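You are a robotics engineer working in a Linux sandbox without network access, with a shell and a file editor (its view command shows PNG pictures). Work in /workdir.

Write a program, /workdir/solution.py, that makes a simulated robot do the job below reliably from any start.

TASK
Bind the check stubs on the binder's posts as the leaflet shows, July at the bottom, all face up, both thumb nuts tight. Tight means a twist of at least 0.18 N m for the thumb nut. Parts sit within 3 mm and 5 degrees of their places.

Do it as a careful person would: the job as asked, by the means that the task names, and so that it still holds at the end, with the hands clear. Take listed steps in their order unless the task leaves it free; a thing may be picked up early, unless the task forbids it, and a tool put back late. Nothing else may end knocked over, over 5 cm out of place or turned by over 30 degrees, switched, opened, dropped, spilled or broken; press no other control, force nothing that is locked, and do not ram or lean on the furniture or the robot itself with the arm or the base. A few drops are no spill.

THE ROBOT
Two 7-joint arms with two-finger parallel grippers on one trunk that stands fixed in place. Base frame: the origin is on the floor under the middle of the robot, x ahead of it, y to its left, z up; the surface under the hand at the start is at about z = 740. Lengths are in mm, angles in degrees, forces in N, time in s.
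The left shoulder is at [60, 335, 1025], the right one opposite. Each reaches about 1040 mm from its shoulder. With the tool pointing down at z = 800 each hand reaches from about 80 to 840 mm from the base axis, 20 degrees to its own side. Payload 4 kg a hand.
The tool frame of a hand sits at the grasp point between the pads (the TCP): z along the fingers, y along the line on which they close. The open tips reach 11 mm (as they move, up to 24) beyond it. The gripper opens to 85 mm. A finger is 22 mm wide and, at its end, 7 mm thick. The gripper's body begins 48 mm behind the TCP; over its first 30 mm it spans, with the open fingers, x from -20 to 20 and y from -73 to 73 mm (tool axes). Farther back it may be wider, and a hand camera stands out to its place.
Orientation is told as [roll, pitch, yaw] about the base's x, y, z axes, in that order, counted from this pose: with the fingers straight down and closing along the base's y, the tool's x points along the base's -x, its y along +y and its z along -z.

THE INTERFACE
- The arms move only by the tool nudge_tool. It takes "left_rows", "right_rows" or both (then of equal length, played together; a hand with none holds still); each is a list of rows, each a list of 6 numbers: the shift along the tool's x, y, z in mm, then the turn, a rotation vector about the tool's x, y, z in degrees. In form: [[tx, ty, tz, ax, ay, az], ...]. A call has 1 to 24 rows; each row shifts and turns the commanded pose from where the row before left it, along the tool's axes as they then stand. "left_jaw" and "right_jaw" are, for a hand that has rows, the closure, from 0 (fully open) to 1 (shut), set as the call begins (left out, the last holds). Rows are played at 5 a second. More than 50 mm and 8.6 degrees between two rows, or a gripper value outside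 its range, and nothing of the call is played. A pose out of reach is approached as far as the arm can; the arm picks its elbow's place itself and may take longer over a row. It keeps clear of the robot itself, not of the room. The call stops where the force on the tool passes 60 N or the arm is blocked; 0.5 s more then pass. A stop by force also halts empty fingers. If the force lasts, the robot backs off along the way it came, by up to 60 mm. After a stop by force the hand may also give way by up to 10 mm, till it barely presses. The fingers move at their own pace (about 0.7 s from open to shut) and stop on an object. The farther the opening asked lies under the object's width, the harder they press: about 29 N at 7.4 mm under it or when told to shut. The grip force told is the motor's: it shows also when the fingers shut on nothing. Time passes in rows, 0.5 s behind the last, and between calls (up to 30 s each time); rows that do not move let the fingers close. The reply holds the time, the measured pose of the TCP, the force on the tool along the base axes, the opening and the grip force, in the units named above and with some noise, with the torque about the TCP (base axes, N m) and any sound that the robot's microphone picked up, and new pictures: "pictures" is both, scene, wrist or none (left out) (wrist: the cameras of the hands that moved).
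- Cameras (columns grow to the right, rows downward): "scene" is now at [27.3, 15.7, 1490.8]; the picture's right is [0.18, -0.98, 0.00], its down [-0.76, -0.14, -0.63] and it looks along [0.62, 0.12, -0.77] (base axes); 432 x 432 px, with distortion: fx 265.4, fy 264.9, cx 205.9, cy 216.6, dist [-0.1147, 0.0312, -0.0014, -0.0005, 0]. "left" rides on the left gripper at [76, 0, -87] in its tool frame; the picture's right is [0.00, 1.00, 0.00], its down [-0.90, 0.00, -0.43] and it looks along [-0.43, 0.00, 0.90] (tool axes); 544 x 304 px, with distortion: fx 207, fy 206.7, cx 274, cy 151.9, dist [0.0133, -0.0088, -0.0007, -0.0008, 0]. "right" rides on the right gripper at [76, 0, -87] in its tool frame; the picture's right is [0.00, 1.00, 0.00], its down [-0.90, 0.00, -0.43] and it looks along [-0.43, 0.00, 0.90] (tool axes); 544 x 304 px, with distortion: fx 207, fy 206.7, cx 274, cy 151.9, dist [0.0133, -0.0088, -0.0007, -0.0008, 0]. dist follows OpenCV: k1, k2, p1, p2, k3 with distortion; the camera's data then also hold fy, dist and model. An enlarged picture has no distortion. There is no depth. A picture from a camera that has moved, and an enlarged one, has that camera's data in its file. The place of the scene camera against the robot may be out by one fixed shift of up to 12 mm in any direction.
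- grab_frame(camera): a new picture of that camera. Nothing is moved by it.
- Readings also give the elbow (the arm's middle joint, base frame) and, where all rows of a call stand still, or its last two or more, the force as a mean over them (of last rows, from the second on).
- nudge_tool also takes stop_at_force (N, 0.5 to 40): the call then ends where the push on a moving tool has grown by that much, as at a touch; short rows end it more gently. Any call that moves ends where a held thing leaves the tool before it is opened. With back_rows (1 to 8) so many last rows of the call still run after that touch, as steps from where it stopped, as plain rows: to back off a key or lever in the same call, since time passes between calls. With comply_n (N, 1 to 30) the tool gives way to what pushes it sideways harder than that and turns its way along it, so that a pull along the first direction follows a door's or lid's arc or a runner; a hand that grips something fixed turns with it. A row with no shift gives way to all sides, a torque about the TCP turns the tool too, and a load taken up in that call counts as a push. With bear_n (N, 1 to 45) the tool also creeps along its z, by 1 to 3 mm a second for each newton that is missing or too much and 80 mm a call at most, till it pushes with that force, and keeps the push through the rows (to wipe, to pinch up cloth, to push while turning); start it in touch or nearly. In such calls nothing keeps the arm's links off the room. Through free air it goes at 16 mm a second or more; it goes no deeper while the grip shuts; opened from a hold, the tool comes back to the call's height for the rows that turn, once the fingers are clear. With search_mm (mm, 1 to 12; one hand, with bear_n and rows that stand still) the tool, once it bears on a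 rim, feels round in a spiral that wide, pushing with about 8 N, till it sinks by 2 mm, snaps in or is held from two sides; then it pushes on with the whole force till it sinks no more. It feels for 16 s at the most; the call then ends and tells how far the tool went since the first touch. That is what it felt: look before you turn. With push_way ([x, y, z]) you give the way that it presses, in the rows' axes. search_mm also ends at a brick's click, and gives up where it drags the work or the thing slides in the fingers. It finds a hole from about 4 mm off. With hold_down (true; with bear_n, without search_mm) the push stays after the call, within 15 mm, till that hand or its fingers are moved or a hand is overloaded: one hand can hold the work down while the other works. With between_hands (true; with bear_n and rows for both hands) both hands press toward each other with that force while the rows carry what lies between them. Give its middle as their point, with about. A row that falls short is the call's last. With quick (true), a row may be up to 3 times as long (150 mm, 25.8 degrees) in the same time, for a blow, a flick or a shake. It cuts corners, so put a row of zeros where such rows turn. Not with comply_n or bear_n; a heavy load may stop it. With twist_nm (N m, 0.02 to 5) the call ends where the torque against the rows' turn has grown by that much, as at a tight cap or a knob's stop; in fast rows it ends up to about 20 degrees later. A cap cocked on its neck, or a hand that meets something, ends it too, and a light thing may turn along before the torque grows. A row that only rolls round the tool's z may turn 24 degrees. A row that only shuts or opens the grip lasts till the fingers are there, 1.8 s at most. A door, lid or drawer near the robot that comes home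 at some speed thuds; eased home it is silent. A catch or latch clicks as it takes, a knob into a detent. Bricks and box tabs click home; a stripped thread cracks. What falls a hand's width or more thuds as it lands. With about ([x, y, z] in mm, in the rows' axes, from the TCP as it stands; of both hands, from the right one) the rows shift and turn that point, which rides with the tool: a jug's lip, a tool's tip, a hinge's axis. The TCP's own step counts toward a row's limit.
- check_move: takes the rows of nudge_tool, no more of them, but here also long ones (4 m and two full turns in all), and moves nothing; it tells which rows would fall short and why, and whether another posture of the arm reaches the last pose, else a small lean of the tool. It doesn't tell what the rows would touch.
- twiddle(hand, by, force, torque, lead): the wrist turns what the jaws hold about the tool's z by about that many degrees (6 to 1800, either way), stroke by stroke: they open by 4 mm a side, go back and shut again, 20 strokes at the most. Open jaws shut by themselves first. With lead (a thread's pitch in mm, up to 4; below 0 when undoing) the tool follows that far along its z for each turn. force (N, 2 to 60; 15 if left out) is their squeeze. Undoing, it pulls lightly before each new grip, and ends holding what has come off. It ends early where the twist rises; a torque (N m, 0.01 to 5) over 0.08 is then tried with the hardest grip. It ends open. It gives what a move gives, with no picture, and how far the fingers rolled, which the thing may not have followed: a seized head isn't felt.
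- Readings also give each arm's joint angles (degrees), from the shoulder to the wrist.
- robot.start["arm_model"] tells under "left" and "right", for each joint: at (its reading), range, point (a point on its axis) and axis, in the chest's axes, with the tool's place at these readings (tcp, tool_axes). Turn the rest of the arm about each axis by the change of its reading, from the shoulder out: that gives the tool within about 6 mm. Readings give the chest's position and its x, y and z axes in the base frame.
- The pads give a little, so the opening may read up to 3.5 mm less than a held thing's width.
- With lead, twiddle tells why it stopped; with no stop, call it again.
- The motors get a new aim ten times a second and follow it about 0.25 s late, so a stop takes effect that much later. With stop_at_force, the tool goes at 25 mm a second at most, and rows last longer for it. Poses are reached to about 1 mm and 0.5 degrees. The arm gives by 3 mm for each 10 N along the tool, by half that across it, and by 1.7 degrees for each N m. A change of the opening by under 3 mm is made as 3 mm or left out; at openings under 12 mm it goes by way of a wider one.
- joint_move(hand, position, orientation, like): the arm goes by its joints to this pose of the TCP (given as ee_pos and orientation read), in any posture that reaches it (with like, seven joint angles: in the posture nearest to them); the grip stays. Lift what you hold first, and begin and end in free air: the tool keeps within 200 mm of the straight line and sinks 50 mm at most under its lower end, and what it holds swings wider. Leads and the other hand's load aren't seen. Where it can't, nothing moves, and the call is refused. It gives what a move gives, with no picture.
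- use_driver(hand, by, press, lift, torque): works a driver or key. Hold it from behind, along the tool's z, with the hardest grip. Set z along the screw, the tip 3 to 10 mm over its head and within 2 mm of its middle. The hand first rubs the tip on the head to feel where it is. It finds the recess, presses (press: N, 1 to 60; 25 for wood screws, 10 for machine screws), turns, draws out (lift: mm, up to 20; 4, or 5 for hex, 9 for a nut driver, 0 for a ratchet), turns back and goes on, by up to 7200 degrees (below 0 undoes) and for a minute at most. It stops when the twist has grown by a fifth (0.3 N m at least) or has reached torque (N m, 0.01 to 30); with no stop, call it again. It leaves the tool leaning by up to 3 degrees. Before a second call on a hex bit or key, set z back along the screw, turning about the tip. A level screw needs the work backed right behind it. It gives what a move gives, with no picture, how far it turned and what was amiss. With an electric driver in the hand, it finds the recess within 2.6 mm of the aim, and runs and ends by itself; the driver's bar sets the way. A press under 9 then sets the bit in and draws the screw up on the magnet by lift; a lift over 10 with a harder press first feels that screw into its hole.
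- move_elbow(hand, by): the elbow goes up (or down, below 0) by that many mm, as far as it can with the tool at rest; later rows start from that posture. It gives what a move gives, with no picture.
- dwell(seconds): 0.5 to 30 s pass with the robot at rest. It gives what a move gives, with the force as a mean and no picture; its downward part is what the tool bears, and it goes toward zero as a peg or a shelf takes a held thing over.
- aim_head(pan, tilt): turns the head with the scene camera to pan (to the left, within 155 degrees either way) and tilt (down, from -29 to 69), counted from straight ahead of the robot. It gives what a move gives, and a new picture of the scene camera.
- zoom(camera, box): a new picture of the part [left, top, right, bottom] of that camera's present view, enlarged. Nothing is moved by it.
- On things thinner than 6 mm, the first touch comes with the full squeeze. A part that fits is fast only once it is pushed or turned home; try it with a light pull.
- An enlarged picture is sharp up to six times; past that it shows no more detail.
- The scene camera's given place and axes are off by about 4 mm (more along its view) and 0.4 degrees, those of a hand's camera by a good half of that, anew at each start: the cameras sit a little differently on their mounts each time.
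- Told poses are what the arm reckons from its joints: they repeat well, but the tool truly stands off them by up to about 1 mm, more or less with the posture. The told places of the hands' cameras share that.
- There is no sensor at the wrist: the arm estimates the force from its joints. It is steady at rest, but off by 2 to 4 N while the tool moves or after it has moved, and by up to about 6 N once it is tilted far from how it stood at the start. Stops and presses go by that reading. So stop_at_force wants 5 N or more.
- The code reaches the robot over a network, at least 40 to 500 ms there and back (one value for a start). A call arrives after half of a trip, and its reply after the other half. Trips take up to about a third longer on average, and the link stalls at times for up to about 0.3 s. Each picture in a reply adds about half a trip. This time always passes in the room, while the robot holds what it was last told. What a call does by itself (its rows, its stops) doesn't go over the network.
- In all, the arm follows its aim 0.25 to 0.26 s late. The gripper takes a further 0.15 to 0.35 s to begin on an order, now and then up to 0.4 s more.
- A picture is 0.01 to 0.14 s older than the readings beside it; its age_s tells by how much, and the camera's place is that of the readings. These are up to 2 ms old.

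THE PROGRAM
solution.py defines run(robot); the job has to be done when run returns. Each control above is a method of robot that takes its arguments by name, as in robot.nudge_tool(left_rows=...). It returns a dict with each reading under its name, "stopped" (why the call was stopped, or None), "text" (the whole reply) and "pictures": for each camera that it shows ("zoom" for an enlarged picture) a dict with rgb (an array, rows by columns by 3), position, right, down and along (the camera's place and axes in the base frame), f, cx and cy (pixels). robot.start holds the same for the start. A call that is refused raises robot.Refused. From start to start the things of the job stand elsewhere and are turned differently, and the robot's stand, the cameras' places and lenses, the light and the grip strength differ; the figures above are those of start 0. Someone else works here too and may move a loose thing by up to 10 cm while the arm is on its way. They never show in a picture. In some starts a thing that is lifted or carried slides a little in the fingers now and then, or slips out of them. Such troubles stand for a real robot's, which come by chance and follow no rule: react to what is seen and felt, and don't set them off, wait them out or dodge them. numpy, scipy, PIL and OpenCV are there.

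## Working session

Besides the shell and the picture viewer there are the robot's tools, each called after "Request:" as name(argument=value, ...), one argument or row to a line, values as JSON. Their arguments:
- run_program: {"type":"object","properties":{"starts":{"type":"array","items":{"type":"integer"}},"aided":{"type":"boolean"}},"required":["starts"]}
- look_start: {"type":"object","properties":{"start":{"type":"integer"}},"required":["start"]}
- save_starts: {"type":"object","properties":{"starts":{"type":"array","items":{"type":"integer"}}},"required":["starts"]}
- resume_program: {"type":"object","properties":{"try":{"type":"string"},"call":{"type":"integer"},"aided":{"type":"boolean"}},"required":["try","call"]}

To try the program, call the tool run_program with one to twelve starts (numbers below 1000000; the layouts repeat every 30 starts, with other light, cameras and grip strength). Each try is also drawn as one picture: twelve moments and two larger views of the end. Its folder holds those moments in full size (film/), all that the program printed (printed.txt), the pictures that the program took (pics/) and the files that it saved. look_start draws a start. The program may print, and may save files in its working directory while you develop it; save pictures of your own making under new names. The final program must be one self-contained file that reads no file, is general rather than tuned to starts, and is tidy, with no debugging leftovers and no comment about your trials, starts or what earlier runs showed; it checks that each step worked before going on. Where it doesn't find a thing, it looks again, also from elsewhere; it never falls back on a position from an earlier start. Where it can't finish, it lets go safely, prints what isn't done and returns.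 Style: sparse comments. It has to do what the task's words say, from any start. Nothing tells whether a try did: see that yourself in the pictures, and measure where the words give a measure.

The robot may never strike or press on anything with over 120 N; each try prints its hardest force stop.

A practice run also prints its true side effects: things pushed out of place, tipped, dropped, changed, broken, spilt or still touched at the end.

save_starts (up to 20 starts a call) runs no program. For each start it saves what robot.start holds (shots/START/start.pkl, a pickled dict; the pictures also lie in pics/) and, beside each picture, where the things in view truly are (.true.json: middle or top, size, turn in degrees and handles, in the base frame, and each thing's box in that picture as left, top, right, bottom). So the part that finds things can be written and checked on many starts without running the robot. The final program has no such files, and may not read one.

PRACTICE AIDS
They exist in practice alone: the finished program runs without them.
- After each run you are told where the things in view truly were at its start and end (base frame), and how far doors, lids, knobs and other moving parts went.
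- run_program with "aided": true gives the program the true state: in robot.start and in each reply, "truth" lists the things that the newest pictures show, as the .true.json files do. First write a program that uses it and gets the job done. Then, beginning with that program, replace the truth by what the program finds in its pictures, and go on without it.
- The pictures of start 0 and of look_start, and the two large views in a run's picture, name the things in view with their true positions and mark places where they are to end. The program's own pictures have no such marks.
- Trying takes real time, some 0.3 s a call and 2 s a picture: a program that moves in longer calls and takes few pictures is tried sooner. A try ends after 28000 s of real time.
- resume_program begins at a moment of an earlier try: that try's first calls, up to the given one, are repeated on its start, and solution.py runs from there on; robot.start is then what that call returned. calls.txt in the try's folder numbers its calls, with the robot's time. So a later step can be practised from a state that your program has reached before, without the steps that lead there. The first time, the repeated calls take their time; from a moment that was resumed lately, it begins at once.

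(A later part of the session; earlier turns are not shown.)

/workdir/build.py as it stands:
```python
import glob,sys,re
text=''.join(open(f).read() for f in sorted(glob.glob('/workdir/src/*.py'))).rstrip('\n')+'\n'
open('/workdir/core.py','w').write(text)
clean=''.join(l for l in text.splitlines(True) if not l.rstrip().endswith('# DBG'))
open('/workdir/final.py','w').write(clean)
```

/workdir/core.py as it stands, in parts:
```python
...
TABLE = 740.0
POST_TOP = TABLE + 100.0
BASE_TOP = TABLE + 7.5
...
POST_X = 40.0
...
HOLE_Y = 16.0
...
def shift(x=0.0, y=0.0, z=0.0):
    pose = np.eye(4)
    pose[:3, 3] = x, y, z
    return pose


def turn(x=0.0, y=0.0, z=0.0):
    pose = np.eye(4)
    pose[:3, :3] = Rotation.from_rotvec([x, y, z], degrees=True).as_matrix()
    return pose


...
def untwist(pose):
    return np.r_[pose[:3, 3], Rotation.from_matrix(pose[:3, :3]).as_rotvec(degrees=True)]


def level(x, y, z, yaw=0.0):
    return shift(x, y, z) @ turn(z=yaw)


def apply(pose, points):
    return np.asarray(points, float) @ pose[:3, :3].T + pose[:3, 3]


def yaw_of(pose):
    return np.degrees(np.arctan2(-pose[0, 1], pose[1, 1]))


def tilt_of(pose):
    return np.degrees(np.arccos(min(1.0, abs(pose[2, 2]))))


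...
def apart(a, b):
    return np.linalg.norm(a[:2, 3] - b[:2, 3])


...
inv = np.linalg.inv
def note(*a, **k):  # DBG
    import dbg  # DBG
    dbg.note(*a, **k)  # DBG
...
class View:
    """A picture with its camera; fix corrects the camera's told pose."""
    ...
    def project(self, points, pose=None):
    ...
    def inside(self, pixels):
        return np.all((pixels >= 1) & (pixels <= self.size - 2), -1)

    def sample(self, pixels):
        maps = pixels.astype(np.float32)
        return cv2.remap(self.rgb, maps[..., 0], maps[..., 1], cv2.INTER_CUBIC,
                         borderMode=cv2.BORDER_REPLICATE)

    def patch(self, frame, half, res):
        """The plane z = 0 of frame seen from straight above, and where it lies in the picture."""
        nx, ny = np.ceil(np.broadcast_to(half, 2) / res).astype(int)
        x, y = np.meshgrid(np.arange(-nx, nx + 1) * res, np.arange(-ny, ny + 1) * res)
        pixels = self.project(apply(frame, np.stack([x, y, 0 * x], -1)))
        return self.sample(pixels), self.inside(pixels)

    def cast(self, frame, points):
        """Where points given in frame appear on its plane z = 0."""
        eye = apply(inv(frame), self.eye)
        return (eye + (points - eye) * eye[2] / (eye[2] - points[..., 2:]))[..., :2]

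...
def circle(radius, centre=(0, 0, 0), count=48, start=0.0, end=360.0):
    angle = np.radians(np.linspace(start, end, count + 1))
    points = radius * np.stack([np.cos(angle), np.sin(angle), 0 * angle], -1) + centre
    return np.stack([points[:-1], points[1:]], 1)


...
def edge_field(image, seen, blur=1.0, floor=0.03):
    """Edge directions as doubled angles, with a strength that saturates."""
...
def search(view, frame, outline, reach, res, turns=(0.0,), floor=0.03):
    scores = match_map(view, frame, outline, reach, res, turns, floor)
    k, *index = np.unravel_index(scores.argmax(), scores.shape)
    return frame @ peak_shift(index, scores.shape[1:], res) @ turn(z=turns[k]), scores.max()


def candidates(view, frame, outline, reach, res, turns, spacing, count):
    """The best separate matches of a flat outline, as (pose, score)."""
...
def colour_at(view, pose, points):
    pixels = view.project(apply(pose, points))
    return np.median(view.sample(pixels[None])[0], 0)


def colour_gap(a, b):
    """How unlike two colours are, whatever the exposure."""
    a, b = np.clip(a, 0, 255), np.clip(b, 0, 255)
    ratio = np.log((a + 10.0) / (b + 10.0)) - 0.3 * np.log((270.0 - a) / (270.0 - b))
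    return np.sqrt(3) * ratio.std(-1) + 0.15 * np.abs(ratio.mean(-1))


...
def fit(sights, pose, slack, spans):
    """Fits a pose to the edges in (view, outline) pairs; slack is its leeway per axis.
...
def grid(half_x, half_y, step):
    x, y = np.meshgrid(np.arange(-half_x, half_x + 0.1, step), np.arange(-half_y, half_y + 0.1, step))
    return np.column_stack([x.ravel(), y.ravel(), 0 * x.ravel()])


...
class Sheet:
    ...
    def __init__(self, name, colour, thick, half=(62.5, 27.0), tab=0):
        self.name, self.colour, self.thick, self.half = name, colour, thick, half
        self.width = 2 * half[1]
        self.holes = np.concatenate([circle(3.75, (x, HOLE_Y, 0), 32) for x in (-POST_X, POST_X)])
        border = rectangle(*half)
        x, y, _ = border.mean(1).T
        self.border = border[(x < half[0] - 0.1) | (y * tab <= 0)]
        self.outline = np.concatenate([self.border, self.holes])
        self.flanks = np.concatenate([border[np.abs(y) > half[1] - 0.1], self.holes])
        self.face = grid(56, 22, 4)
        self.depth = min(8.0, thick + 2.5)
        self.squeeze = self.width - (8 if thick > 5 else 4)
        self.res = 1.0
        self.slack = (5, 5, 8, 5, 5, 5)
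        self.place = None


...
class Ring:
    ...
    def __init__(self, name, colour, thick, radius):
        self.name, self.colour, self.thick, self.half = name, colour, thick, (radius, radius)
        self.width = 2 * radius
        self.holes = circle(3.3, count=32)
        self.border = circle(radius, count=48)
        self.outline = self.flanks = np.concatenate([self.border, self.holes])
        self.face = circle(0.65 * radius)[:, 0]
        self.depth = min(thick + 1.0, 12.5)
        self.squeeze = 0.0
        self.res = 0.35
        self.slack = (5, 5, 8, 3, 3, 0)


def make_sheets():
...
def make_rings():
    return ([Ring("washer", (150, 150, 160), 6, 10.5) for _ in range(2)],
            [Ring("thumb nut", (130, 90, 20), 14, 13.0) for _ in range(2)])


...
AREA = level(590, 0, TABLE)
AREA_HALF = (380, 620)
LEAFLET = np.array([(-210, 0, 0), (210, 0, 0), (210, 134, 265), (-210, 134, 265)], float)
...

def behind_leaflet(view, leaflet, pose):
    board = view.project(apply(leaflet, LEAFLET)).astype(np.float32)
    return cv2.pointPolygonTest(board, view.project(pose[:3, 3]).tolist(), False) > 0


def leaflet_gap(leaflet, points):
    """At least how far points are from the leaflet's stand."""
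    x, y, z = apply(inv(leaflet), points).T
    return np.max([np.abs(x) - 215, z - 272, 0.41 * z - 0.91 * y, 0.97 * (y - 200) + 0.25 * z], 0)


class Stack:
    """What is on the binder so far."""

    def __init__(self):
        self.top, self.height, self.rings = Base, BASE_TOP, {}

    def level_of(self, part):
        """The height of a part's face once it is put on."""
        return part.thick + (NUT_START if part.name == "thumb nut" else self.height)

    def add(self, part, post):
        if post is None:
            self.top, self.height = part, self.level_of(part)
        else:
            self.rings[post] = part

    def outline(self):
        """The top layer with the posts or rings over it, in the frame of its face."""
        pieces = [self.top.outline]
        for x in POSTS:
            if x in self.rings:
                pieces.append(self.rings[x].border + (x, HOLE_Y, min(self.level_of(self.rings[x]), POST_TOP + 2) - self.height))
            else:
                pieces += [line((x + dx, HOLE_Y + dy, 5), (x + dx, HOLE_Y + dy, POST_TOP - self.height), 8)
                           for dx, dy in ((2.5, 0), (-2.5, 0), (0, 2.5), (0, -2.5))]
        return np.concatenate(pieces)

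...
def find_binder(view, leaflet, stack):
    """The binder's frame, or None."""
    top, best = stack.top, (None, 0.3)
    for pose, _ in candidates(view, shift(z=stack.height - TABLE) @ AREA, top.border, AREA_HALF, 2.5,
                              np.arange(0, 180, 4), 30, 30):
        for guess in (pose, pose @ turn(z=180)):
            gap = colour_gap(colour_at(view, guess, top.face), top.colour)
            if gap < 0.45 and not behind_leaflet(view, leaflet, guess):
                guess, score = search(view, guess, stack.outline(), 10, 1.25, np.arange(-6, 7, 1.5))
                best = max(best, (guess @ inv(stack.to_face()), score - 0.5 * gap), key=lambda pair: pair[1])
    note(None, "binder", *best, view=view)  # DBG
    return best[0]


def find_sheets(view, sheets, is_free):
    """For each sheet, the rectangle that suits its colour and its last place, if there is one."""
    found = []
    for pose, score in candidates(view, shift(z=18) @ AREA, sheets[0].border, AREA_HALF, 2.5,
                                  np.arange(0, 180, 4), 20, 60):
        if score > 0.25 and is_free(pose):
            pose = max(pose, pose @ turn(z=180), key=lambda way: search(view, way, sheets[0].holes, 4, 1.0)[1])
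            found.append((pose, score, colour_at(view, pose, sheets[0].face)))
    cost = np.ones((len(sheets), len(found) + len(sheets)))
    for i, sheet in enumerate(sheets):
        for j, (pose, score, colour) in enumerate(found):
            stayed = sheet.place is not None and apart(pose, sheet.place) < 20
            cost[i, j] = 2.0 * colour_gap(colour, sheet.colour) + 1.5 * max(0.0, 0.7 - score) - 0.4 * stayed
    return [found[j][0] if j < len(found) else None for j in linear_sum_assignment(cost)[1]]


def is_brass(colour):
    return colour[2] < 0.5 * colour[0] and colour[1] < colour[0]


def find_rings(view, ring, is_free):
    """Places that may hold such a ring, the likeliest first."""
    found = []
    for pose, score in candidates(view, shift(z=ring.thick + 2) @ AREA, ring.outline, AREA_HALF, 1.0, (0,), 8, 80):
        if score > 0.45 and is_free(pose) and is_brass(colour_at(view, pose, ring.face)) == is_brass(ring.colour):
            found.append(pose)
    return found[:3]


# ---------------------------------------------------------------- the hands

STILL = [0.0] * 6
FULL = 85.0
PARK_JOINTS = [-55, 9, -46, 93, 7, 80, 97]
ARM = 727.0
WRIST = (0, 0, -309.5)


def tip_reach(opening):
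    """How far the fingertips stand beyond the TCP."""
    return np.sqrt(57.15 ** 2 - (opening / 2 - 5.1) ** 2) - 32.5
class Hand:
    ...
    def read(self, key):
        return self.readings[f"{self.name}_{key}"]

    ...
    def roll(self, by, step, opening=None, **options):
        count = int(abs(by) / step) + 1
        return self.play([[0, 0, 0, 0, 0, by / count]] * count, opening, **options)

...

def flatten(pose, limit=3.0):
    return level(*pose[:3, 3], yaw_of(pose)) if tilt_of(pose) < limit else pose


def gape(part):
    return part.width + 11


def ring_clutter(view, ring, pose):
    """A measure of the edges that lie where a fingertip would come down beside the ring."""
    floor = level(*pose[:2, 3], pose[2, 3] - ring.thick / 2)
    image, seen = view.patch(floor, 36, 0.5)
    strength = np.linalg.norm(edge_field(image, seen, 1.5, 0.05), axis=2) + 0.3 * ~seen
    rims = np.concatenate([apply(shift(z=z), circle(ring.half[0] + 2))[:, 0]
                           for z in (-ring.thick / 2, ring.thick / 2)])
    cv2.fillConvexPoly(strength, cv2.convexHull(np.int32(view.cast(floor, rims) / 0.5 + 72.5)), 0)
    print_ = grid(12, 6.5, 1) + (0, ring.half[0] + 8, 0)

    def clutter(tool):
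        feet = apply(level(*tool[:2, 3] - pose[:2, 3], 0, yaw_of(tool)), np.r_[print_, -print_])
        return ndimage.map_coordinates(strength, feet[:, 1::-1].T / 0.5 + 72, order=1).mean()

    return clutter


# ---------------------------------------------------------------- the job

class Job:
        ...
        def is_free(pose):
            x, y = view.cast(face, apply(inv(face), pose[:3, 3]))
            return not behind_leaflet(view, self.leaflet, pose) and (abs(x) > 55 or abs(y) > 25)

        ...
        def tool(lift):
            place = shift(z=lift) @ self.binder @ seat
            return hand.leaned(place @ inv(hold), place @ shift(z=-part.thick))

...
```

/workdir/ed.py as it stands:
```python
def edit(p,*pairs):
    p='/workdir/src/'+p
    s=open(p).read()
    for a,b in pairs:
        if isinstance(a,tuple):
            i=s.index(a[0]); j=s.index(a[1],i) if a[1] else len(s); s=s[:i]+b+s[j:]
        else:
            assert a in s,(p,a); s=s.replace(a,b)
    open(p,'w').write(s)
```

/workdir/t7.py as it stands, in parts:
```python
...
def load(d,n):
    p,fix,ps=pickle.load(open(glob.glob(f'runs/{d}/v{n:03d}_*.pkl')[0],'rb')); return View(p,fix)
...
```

View /workdir/pics/a.png

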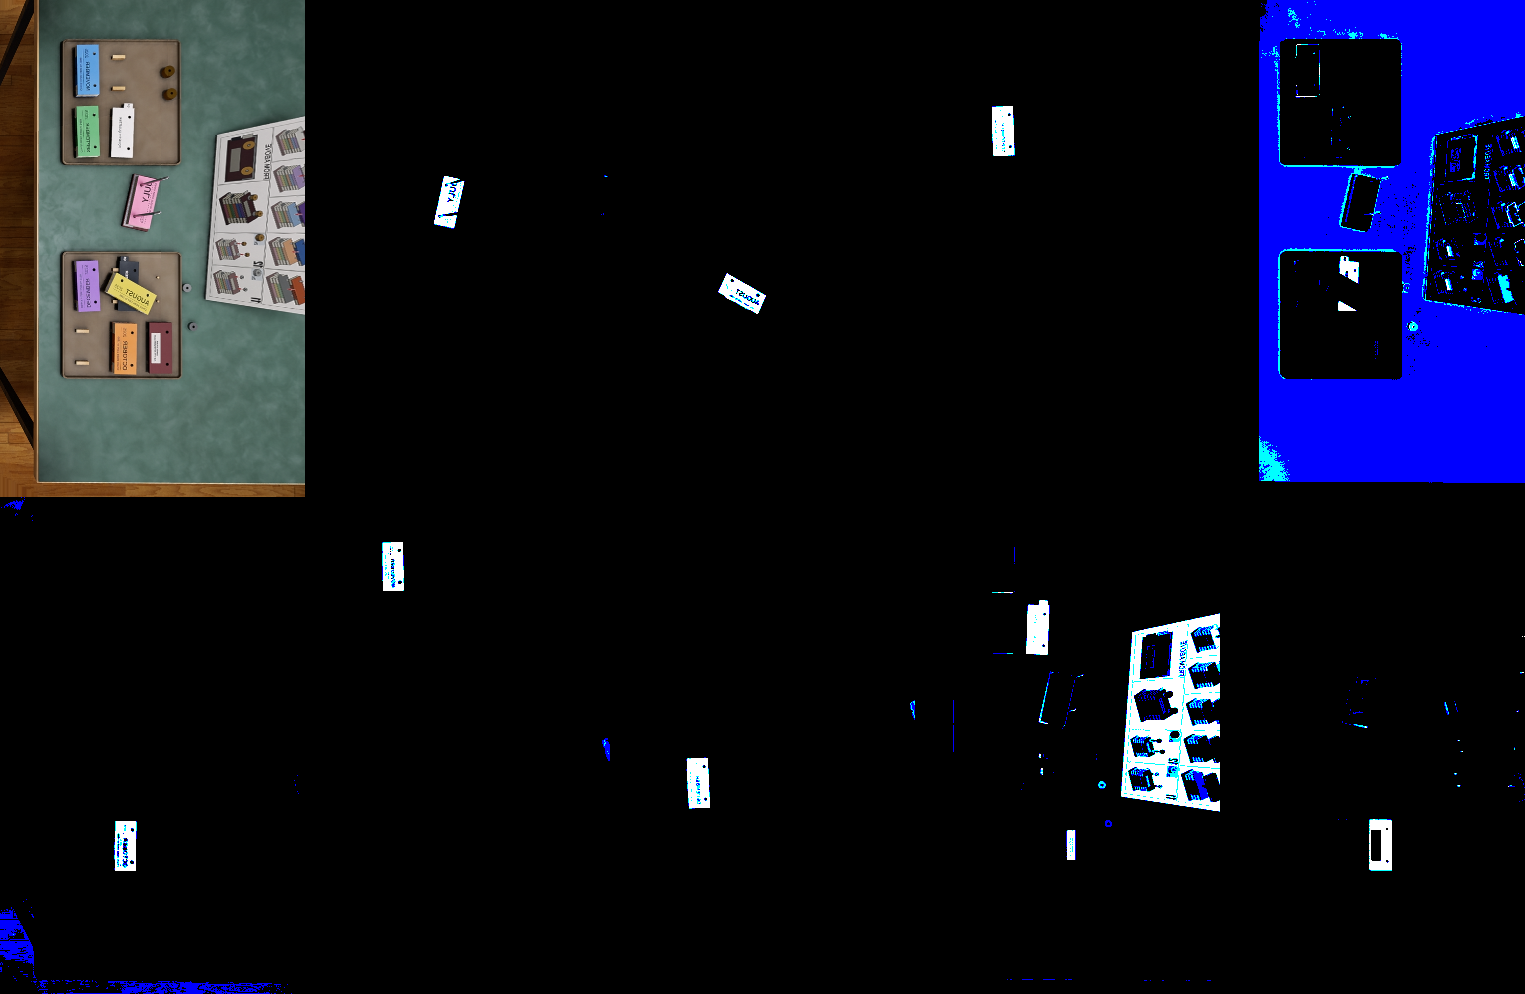

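```bash
cd /workdir && for f in runs/02[5-8]*/log.txt; do awk '/ enter /{e=$0} / caught /{print FILENAME, "C", e; getline; getline; next} / low /{ if ($3>12) print FILENAME,"C",e; }' $f; done | sed 's/runs.//; s/.log.txt//' | cut -c1-130; echo; for f in runs/028*/log.txt; do awk '/ enter /{e=$0} / caught /{e=""} / low /{ if ($3<12 && e!="" && $7>50) print e; }' $f; done | sed -E 's/.*\[(\S+) (\S+) \S+ \S+ \S+ (\S+)\] \[.*/\1,\2,\3/' | paste -s
```

```text
026_start18 C  441.7 enter 0.27 4.95 [-0.30 0.20 -0.60] - 
027_start0 C   83.5 enter 0.22 5.22 [-0.41 0.11 -5.22 0.00 -0.00 0.04] [1.30 -0.20 -3.30] - 
027_start29 C  340.8 enter 0.49 5.02 [-0.59 0.47 -5.02 0.00 0.00 0.05] [0.90 0.70 -0.50] - 
027_start3 C  103.7 enter 0.16 4.79 [0.29 0.39 -4.79 -0.00 0.00 0.07] [0.00 -0.50 -0.70] - 
027_start3 C  318.8 enter 0.29 4.69 [-0.02 -0.04 -4.69 -0.00 0.00 0.14] [-0.10 -0.10 -0.10] - 
028_start0 C   83.4 enter 0.10 5.14 [-0.51 0.43 -5.14 0.00 0.00 -0.12] [1.90 -0.30 -1.50] - 
028_start0 C  145.8 enter 0.07 4.72 [0.39 0.38 -4.72 -0.00 -0.00 -0.20] [0.60 -1.70 0.30] - 
028_start0 C  195.6 enter 0.15 4.95 [-0.06 0.52 -4.95 -0.00 -0.00 0.30] [1.10 0.70 -1.20] - 
028_start0 C  326.6 enter 0.29 4.92 [-0.13 -0.00 -4.92 0.00 0.00 0.08] [0.50 0.90 -2.20] - 
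028_start29 C  107.4 enter 0.77 5.33 [0.13 -0.61 -5.33 -0.00 -0.00 -0.25] [0.20 0.70 0.00] - 
028_start3 C  221.6 enter 0.16 4.94 [-0.41 0.39 -4.94 -0.00 0.00 -0.05] [-1.50 0.10 1.60] - 
028_start3 C  273.5 enter 0.33 5.30 [0.12 0.35 -5.30 -0.00 0.00 -0.23] [-0.60 -0.20 0.60] - 
028_start3 C  328.9 enter 0.16 4.66 [0.14 -0.10 -4.66 -0.00 0.00 0.10] [-0.40 -0.70 -0.80] - 

0.38,0.02,0.30	-0.19,0.22,-0.16	-0.32,-0.01,-0.23	0.47,-0.44,0.20	-0.51,-0.13,0.49	-0.89,-0.01,-0.13	-0.24,0.36,-0.26	-0.63,-0.28,0.15	0.33,-0.17,-0.06	-0.12,0.35,-0.13	0.21,0.21,-0.09	-0.11,-0.64,0.19	0.45,0.00,-0.21	-0.37,-0.54,-0.14	0.19,0.16,0.16	0.39,0.32,0.18	-0.38,0.06,0.18	-1.00,-0.08,-0.10	0.23,0.27,-0.09	0.03,0.45,-0.04	-0.02,-0.19,-0.17	0.64,0.62,-0.17	0.25,-0.10,0.36	-0.07,0.07,0.09	0.20,-0.06,0.27	-0.61,0.30,-0.23	-0.22,-0.69,0.05	0.46,-0.33,0.37	-0.05,-0.20,-0.12	0.68,-0.47,0.01	-0.10,0.29,-0.09	-0.47,0.46,0.04	-0.70,-0.46,0.08	0.61,-0.23,0.06	-0.60,0.25,0.19	-0.06,0.09,0.26	0.04,0.46,0.16
```

```bash
cd /workdir && cp -r src src_v1 && python3 - <<'E'
from ed import edit
edit('30_things.py',
('''        self.slack = (5, 5, 8, 5, 5, 5)
        self.place = None
''','''        self.gape = self.width + 11
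        self.slack = (5, 5, 8, 5, 5, 5)
        self.tint = self.home = None
'''),
('''        self.slack = (5, 5, 8, 3, 3, 0)
''','''        self.gape = self.width + 11
        self.slack = (5, 5, 8, 3, 3, 0)
        self.home = None
'''))
edit('35_survey.py',
(('def behind_leaflet','def leaflet_gap'),'''def behind_leaflet(view, leaflet, points):
    """Which points of the room the board hides."""
    board, pixels = view.project(apply(leaflet, LEAFLET)), view.project(points)
    sides = np.array([(pixels - a) @ [a[1] - b[1], b[0] - a[0]] for a, b in zip(board, np.roll(board, -1, 0))])
    return (sides > 0).all(0) | (sides < 0).all(0)


'''),
(('class Stack','    def level_of'),'''class Stack:
    """What is on the binder: the top layer, the height of its face and the uppermost ring on each post."""

    def __init__(self, top=Base, height=BASE_TOP, rings=()):
        self.top, self.height, self.rings = top, height, dict(rings)

'''),
(('    def add(','    def outline'),'''    def plus(self, part, post):
        if post is None:
            return Stack(part, self.level_of(part))
        return Stack(self.top, self.height, {**self.rings, post: part})

    def gap(self, points):
        """At least how far points in the binder's frame are from the stack and the posts."""
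        x, y, z = points.T
        posts = np.maximum(np.hypot(np.abs(x) - POST_X, y) - (13 if self.rings else 3), z - 7)
        pile = np.max([np.abs(x) - 70, np.abs(y + HOLE_Y) - 33, z + POST_TOP - self.height], 0)
        return np.minimum(posts, pile)

'''),
('not behind_leaflet(view, leaflet, guess):','not behind_leaflet(view, leaflet, guess[:3, 3]):'),
(('def find_sheets','def is_brass'),'''def find_sheets(view, sheets, is_free):
    """For each sheet, the rectangle that suits its colour, if there is one."""
    found = []
    for pose, score in candidates(view, shift(z=18) @ AREA, sheets[0].border, AREA_HALF, 2.5,
                                  np.arange(0, 180, 4), 20, 60):
        if score > 0.25 and is_free(pose):
            pose = max(pose, pose @ turn(z=180), key=lambda way: search(view, way, sheets[0].holes, 4, 1.0)[1])
            found.append((pose, score, colour_at(view, pose, sheets[0].face)))
    cost = np.ones((len(sheets), len(found) + len(sheets)))
    for i, sheet in enumerate(sheets):
        for j, (pose, score, colour) in enumerate(found):
            cost[i, j] = 2.0 * colour_gap(colour, sheet.colour) + 1.5 * max(0.0, 0.7 - score)
    return [found[j][0] if j < len(found) else None for j in linear_sum_assignment(cost)[1]]


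def find_patches(view, leaflet, tint):
    """Sheet-sized patches of a colour, the largest first."""
    points = apply(shift(z=18) @ AREA, grid(*AREA_HALF, 2.5)).reshape(int(2 * AREA_HALF[1] / 2.5) + 1, -1, 3)
    pixels = view.project(points)
    gap = colour_gap(view.sample(pixels), tint) + ~view.inside(pixels) + behind_leaflet(view, leaflet, points)
    found = []
    for limit in (0.1, 0.15, 0.21):
        labels, _ = ndimage.label(ndimage.binary_opening(ndimage.binary_closing(gap < limit), iterations=2))
        areas = np.bincount(labels.ravel()) * 2.5 ** 2
        for label in np.argsort(-areas)[:5]:
            if 1200 < areas[label] < 11000:
                middle, (length, width), yaw = cv2.minAreaRect(points[labels == label][:, :2].astype(np.float32))
                found.append((limit + abs(areas[label] - 6000) / 20000, level(*middle, TABLE + 18, yaw + 90 * (length < width))))
    return distinct(pose for _, pose in sorted(found, key=lambda pair: pair[0]))[:3]


def distinct(poses):
    kept = []
    for pose in poses:
        if all(apart(pose, other) > 20 for other in kept):
            kept.append(pose)
    return kept


'''),
)
open('src/35_survey.py','a').write('''# ---------------------------------------------------------------- measuring a part from close by

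def flatten(pose, limit):
    return level(*pose[:3, 3], yaw_of(pose)) if tilt_of(pose) < limit else pose


def best_match(view, poses, outline, reach, res, turns=(0.0,)):
    return max((search(view, pose, outline, reach, res, turns) for pose in poses), key=lambda pair: pair[1])


def ways_to_lie(part, guess):
    """Poses that a part near the guess may have: the level ones, then the tilted ones."""
    low = guess[2, 3] < TABLE + 45
    floors = TABLE + np.array([0, 6, 12, 23]) if low else guess[2, 3] - part.thick + np.array([-20, -10, 0, 10])
    flat = [level(*guess[:2, 3], floor + part.thick, yaw_of(guess)) for floor in floors]
    yield flat + [guess]
    yield [shift(z=np.abs(np.sin(np.radians([pitch, roll]))) @ part.half) @ pose @ turn(roll, pitch)
           for pose in flat[::2] for roll in (0, -12, 12, -25, 25, -40, 40) for pitch in (0, -8, 8, -17, 17, -28, 28)]


def locate(view, part, guess):
    """The pose of a part near the guess, or None."""
    sheet = isinstance(part, Sheet)
    turns = np.r_[-12:13:3, 168:193:3] if sheet else (0,)
    for poses in ways_to_lie(part, guess):
        rough = sorted((search(view, pose, part.outline, 34, 1.6 * part.res, turns) for pose in poses),
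                       key=lambda pair: -pair[1])
        fits = []
        for pose, _ in rough[:4]:
            pose, _ = best_match(view, (pose, pose @ turn(z=180)), part.outline, 4, part.res, (-1.5, 0, 1.5))
            pose, quality = fit([(view, part.outline)], pose, part.slack, (4, 3, 2, 1, 0.6))
            fits.append((quality + search(view, pose, part.outline, 1, part.res)[1], pose))
        merit, pose = max(fits, key=lambda pair: pair[0])
        note(None, "locate", merit, pose)  # DBG
        if merit > (1.4 if sheet else 1.15):
            return pose
    return None


def ring_clutter(view, ring, pose):
    """A measure of the edges that lie where a fingertip would come down beside the ring."""
    floor = level(*pose[:2, 3], pose[2, 3] - ring.thick / 2)
    image, seen = view.patch(floor, 36, 0.5)
    strength = np.linalg.norm(edge_field(image, seen, 1.5, 0.05), axis=2) + 0.3 * ~seen
    rims = np.concatenate([apply(shift(z=z), circle(ring.half[0] + 2))[:, 0]
                           for z in (-ring.thick / 2, ring.thick / 2)])
    cv2.fillConvexPoly(strength, cv2.convexHull(np.int32(view.cast(floor, rims) / 0.5 + 72.5)), 0)
    tip = grid(12, 6.5, 1) + (0, ring.half[0] + 8, 0)

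    def clutter(tool):
        tips = apply(level(*tool[:2, 3] - pose[:2, 3], 0, yaw_of(tool)), np.r_[tip, -tip])
        return ndimage.map_coordinates(strength, tips[:, 1::-1].T / 0.5 + 72, order=1).mean()

    return clutter


''')
E
cat > t8.py <<'E'
import pickle,numpy as np,core,glob,re,time
from core import *
core.note=lambda j,n,m,p: L.append(m)
S={s.name.split()[0]:s for s in make_sheets()+[make_rings()[0][0],make_rings()[1][0]]}
rows=[];rng=np.random.default_rng(0)
for d in sorted(glob.glob('runs/02[78]_start*')):
    for l in open(d+'/log.txt'):
        m=re.match(r'\s*[\d.]+ far (\w+) .*?\] ([\d.]+) ([\d.]+) .* v(\d+)',l)
        if m and m[1] in S:
            p,fix,ps=pickle.load(open(glob.glob(f'{d}/v{m[4]}_*.pkl')[0],'rb'))
            v=View(p,fix); s=S[m[1]]; L=[]; t=time.time()
            g=level(*ps[0][:2,3]+rng.normal(0,6,2),758,yaw_of(ps[0])+rng.normal(0,4)+180*rng.integers(2))
            r=locate(v,s,g)
            rows.append((max(L),len(L),float(m[2]),time.time()-t,m[1],d[5:],m[4],None if r is None else np.round(untwist(inv(ps[0])@r),1)))
rows.sort(key=lambda r:r[0])
for r in rows:
    if (r[0]>1.15 and r[0]<1.66) or (r[-1] is not None and np.abs(r[-1][:5]).max()>3) or (r[-1] is not None and isinstance(S[r[4]],Sheet) and abs(r[-1][5])>3) or (r[0]>0.95 and not isinstance(S[r[4]],Sheet) and r[0]<1.5): print(*[f'{x:.2f}' if isinstance(x,float) else x for x in r])
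print(len(rows),np.median([r[3] for r in rows]))
E
python3 - <<'E'
import re
s=open('/workdir/src/50_job.py').read()
i=s.index('def flatten'); j=s.index('def gape'); k=s.index('def ring_clutter'); l=s.index('# ---------------------------------------------------------------- the job')
open('/workdir/src/50_job.py','w').write(s[:i]+s[j:k]+s[l:])
E
python3 build.py; time python3 t8.py
```

```text
1.1517814 2 0.49 3.30 third 027_start3 106 None
1.1535269 2 0.50 3.07 third 027_start3 102 None
1.1540236 2 0.48 3.05 third 027_start3 091 None
1.1648569 2 0.48 2.91 July 027_start3 034 None
1.1681843 2 0.46 3.11 third 027_start3 097 None
1.1779671 2 0.50 3.01 third 027_start3 068 None
1.1807961 2 0.48 3.06 third 027_start3 088 None
1.1879967 2 0.47 3.09 third 027_start3 095 None
1.2109433 2 0.51 3.07 third 027_start3 099 None
1.2165856 2 0.52 3.25 third 028_start16 057 None
1.2180641 2 0.53 3.30 third 028_start16 054 None
1.2224834 2 0.52 3.16 third 028_start16 075 None
1.2236661 2 0.52 3.18 third 028_start16 072 None
1.226192 2 0.53 3.28 third 028_start16 063 None
1.2337106 2 0.52 3.18 third 028_start16 069 None
1.2338767 2 0.52 3.26 third 028_start16 066 None
1.2523676 2 0.54 3.25 third 028_start16 060 None
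1.3991841 1 0.38 0.10 washer 028_start29 131 [ 10.1   2.1  48.5   1.2   0.2 176.5]
1.4191604 1 0.37 0.09 washer 028_start29 109 [  9.9   2.3  47.3   1.1   0.6 178.8]
1.4388232 1 0.38 0.10 washer 028_start29 138 [ 10.    2.3  48.4   0.7   0.7 173.8]
1.4388599 1 0.38 0.09 washer 028_start29 117 [ 9.6  2.1 47.8 -0.   0.5  4.1]
1.4396286 1 0.38 0.09 washer 028_start29 145 [  10.     2.    49.4    0.3   -0.4 -178.5]
1.4714286 1 0.38 0.10 washer 028_start29 124 [ 10.1   2.1  46.1   1.5   0.2 165.9]
1.5145515 1 0.86 0.10 thumb 028_start18 115 [-0.   0.  -0.  -0.2  0.   2.3]
1.5392737 1 0.86 0.11 thumb 028_start18 125 [-0.  -0.  -0.2 -0.1  0.2  5.8]
1.5735037 1 0.87 0.10 thumb 028_start18 122 [-0.000e+00  0.000e+00 -1.000e-01 -0.000e+00  8.000e-01  1.779e+02]
1.616607 1 0.73 0.25 third 027_start29 045 [ 0.1 -0.   0.   0.1  0.2 -0. ]
1.6417322 1 0.68 0.25 cover 027_start0 085 [-0.  0. -0. -0.  0.  0.]
1.6453985 1 0.88 0.12 thumb 028_start14 114 [ 0.   0.   0.  -0.5 -0.1  3.8]
1.659858 1 0.87 0.11 thumb 028_start14 107 [-0.  -0.  -0.1  0.   0.2 -3.7]
1.676054 1 0.74 0.26 third 028_start29 045 [-1.1  0.4 -4.   0.3  2.2  0.2]
1.7748661 1 0.68 0.24 July 027_start3 040 [-2.2  1.4 -4.4 -0.9  1.5  0.3]
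153 0.2592298984527588
real	1m57.142s
user	1m56.998s
sys	0m0.244s
```

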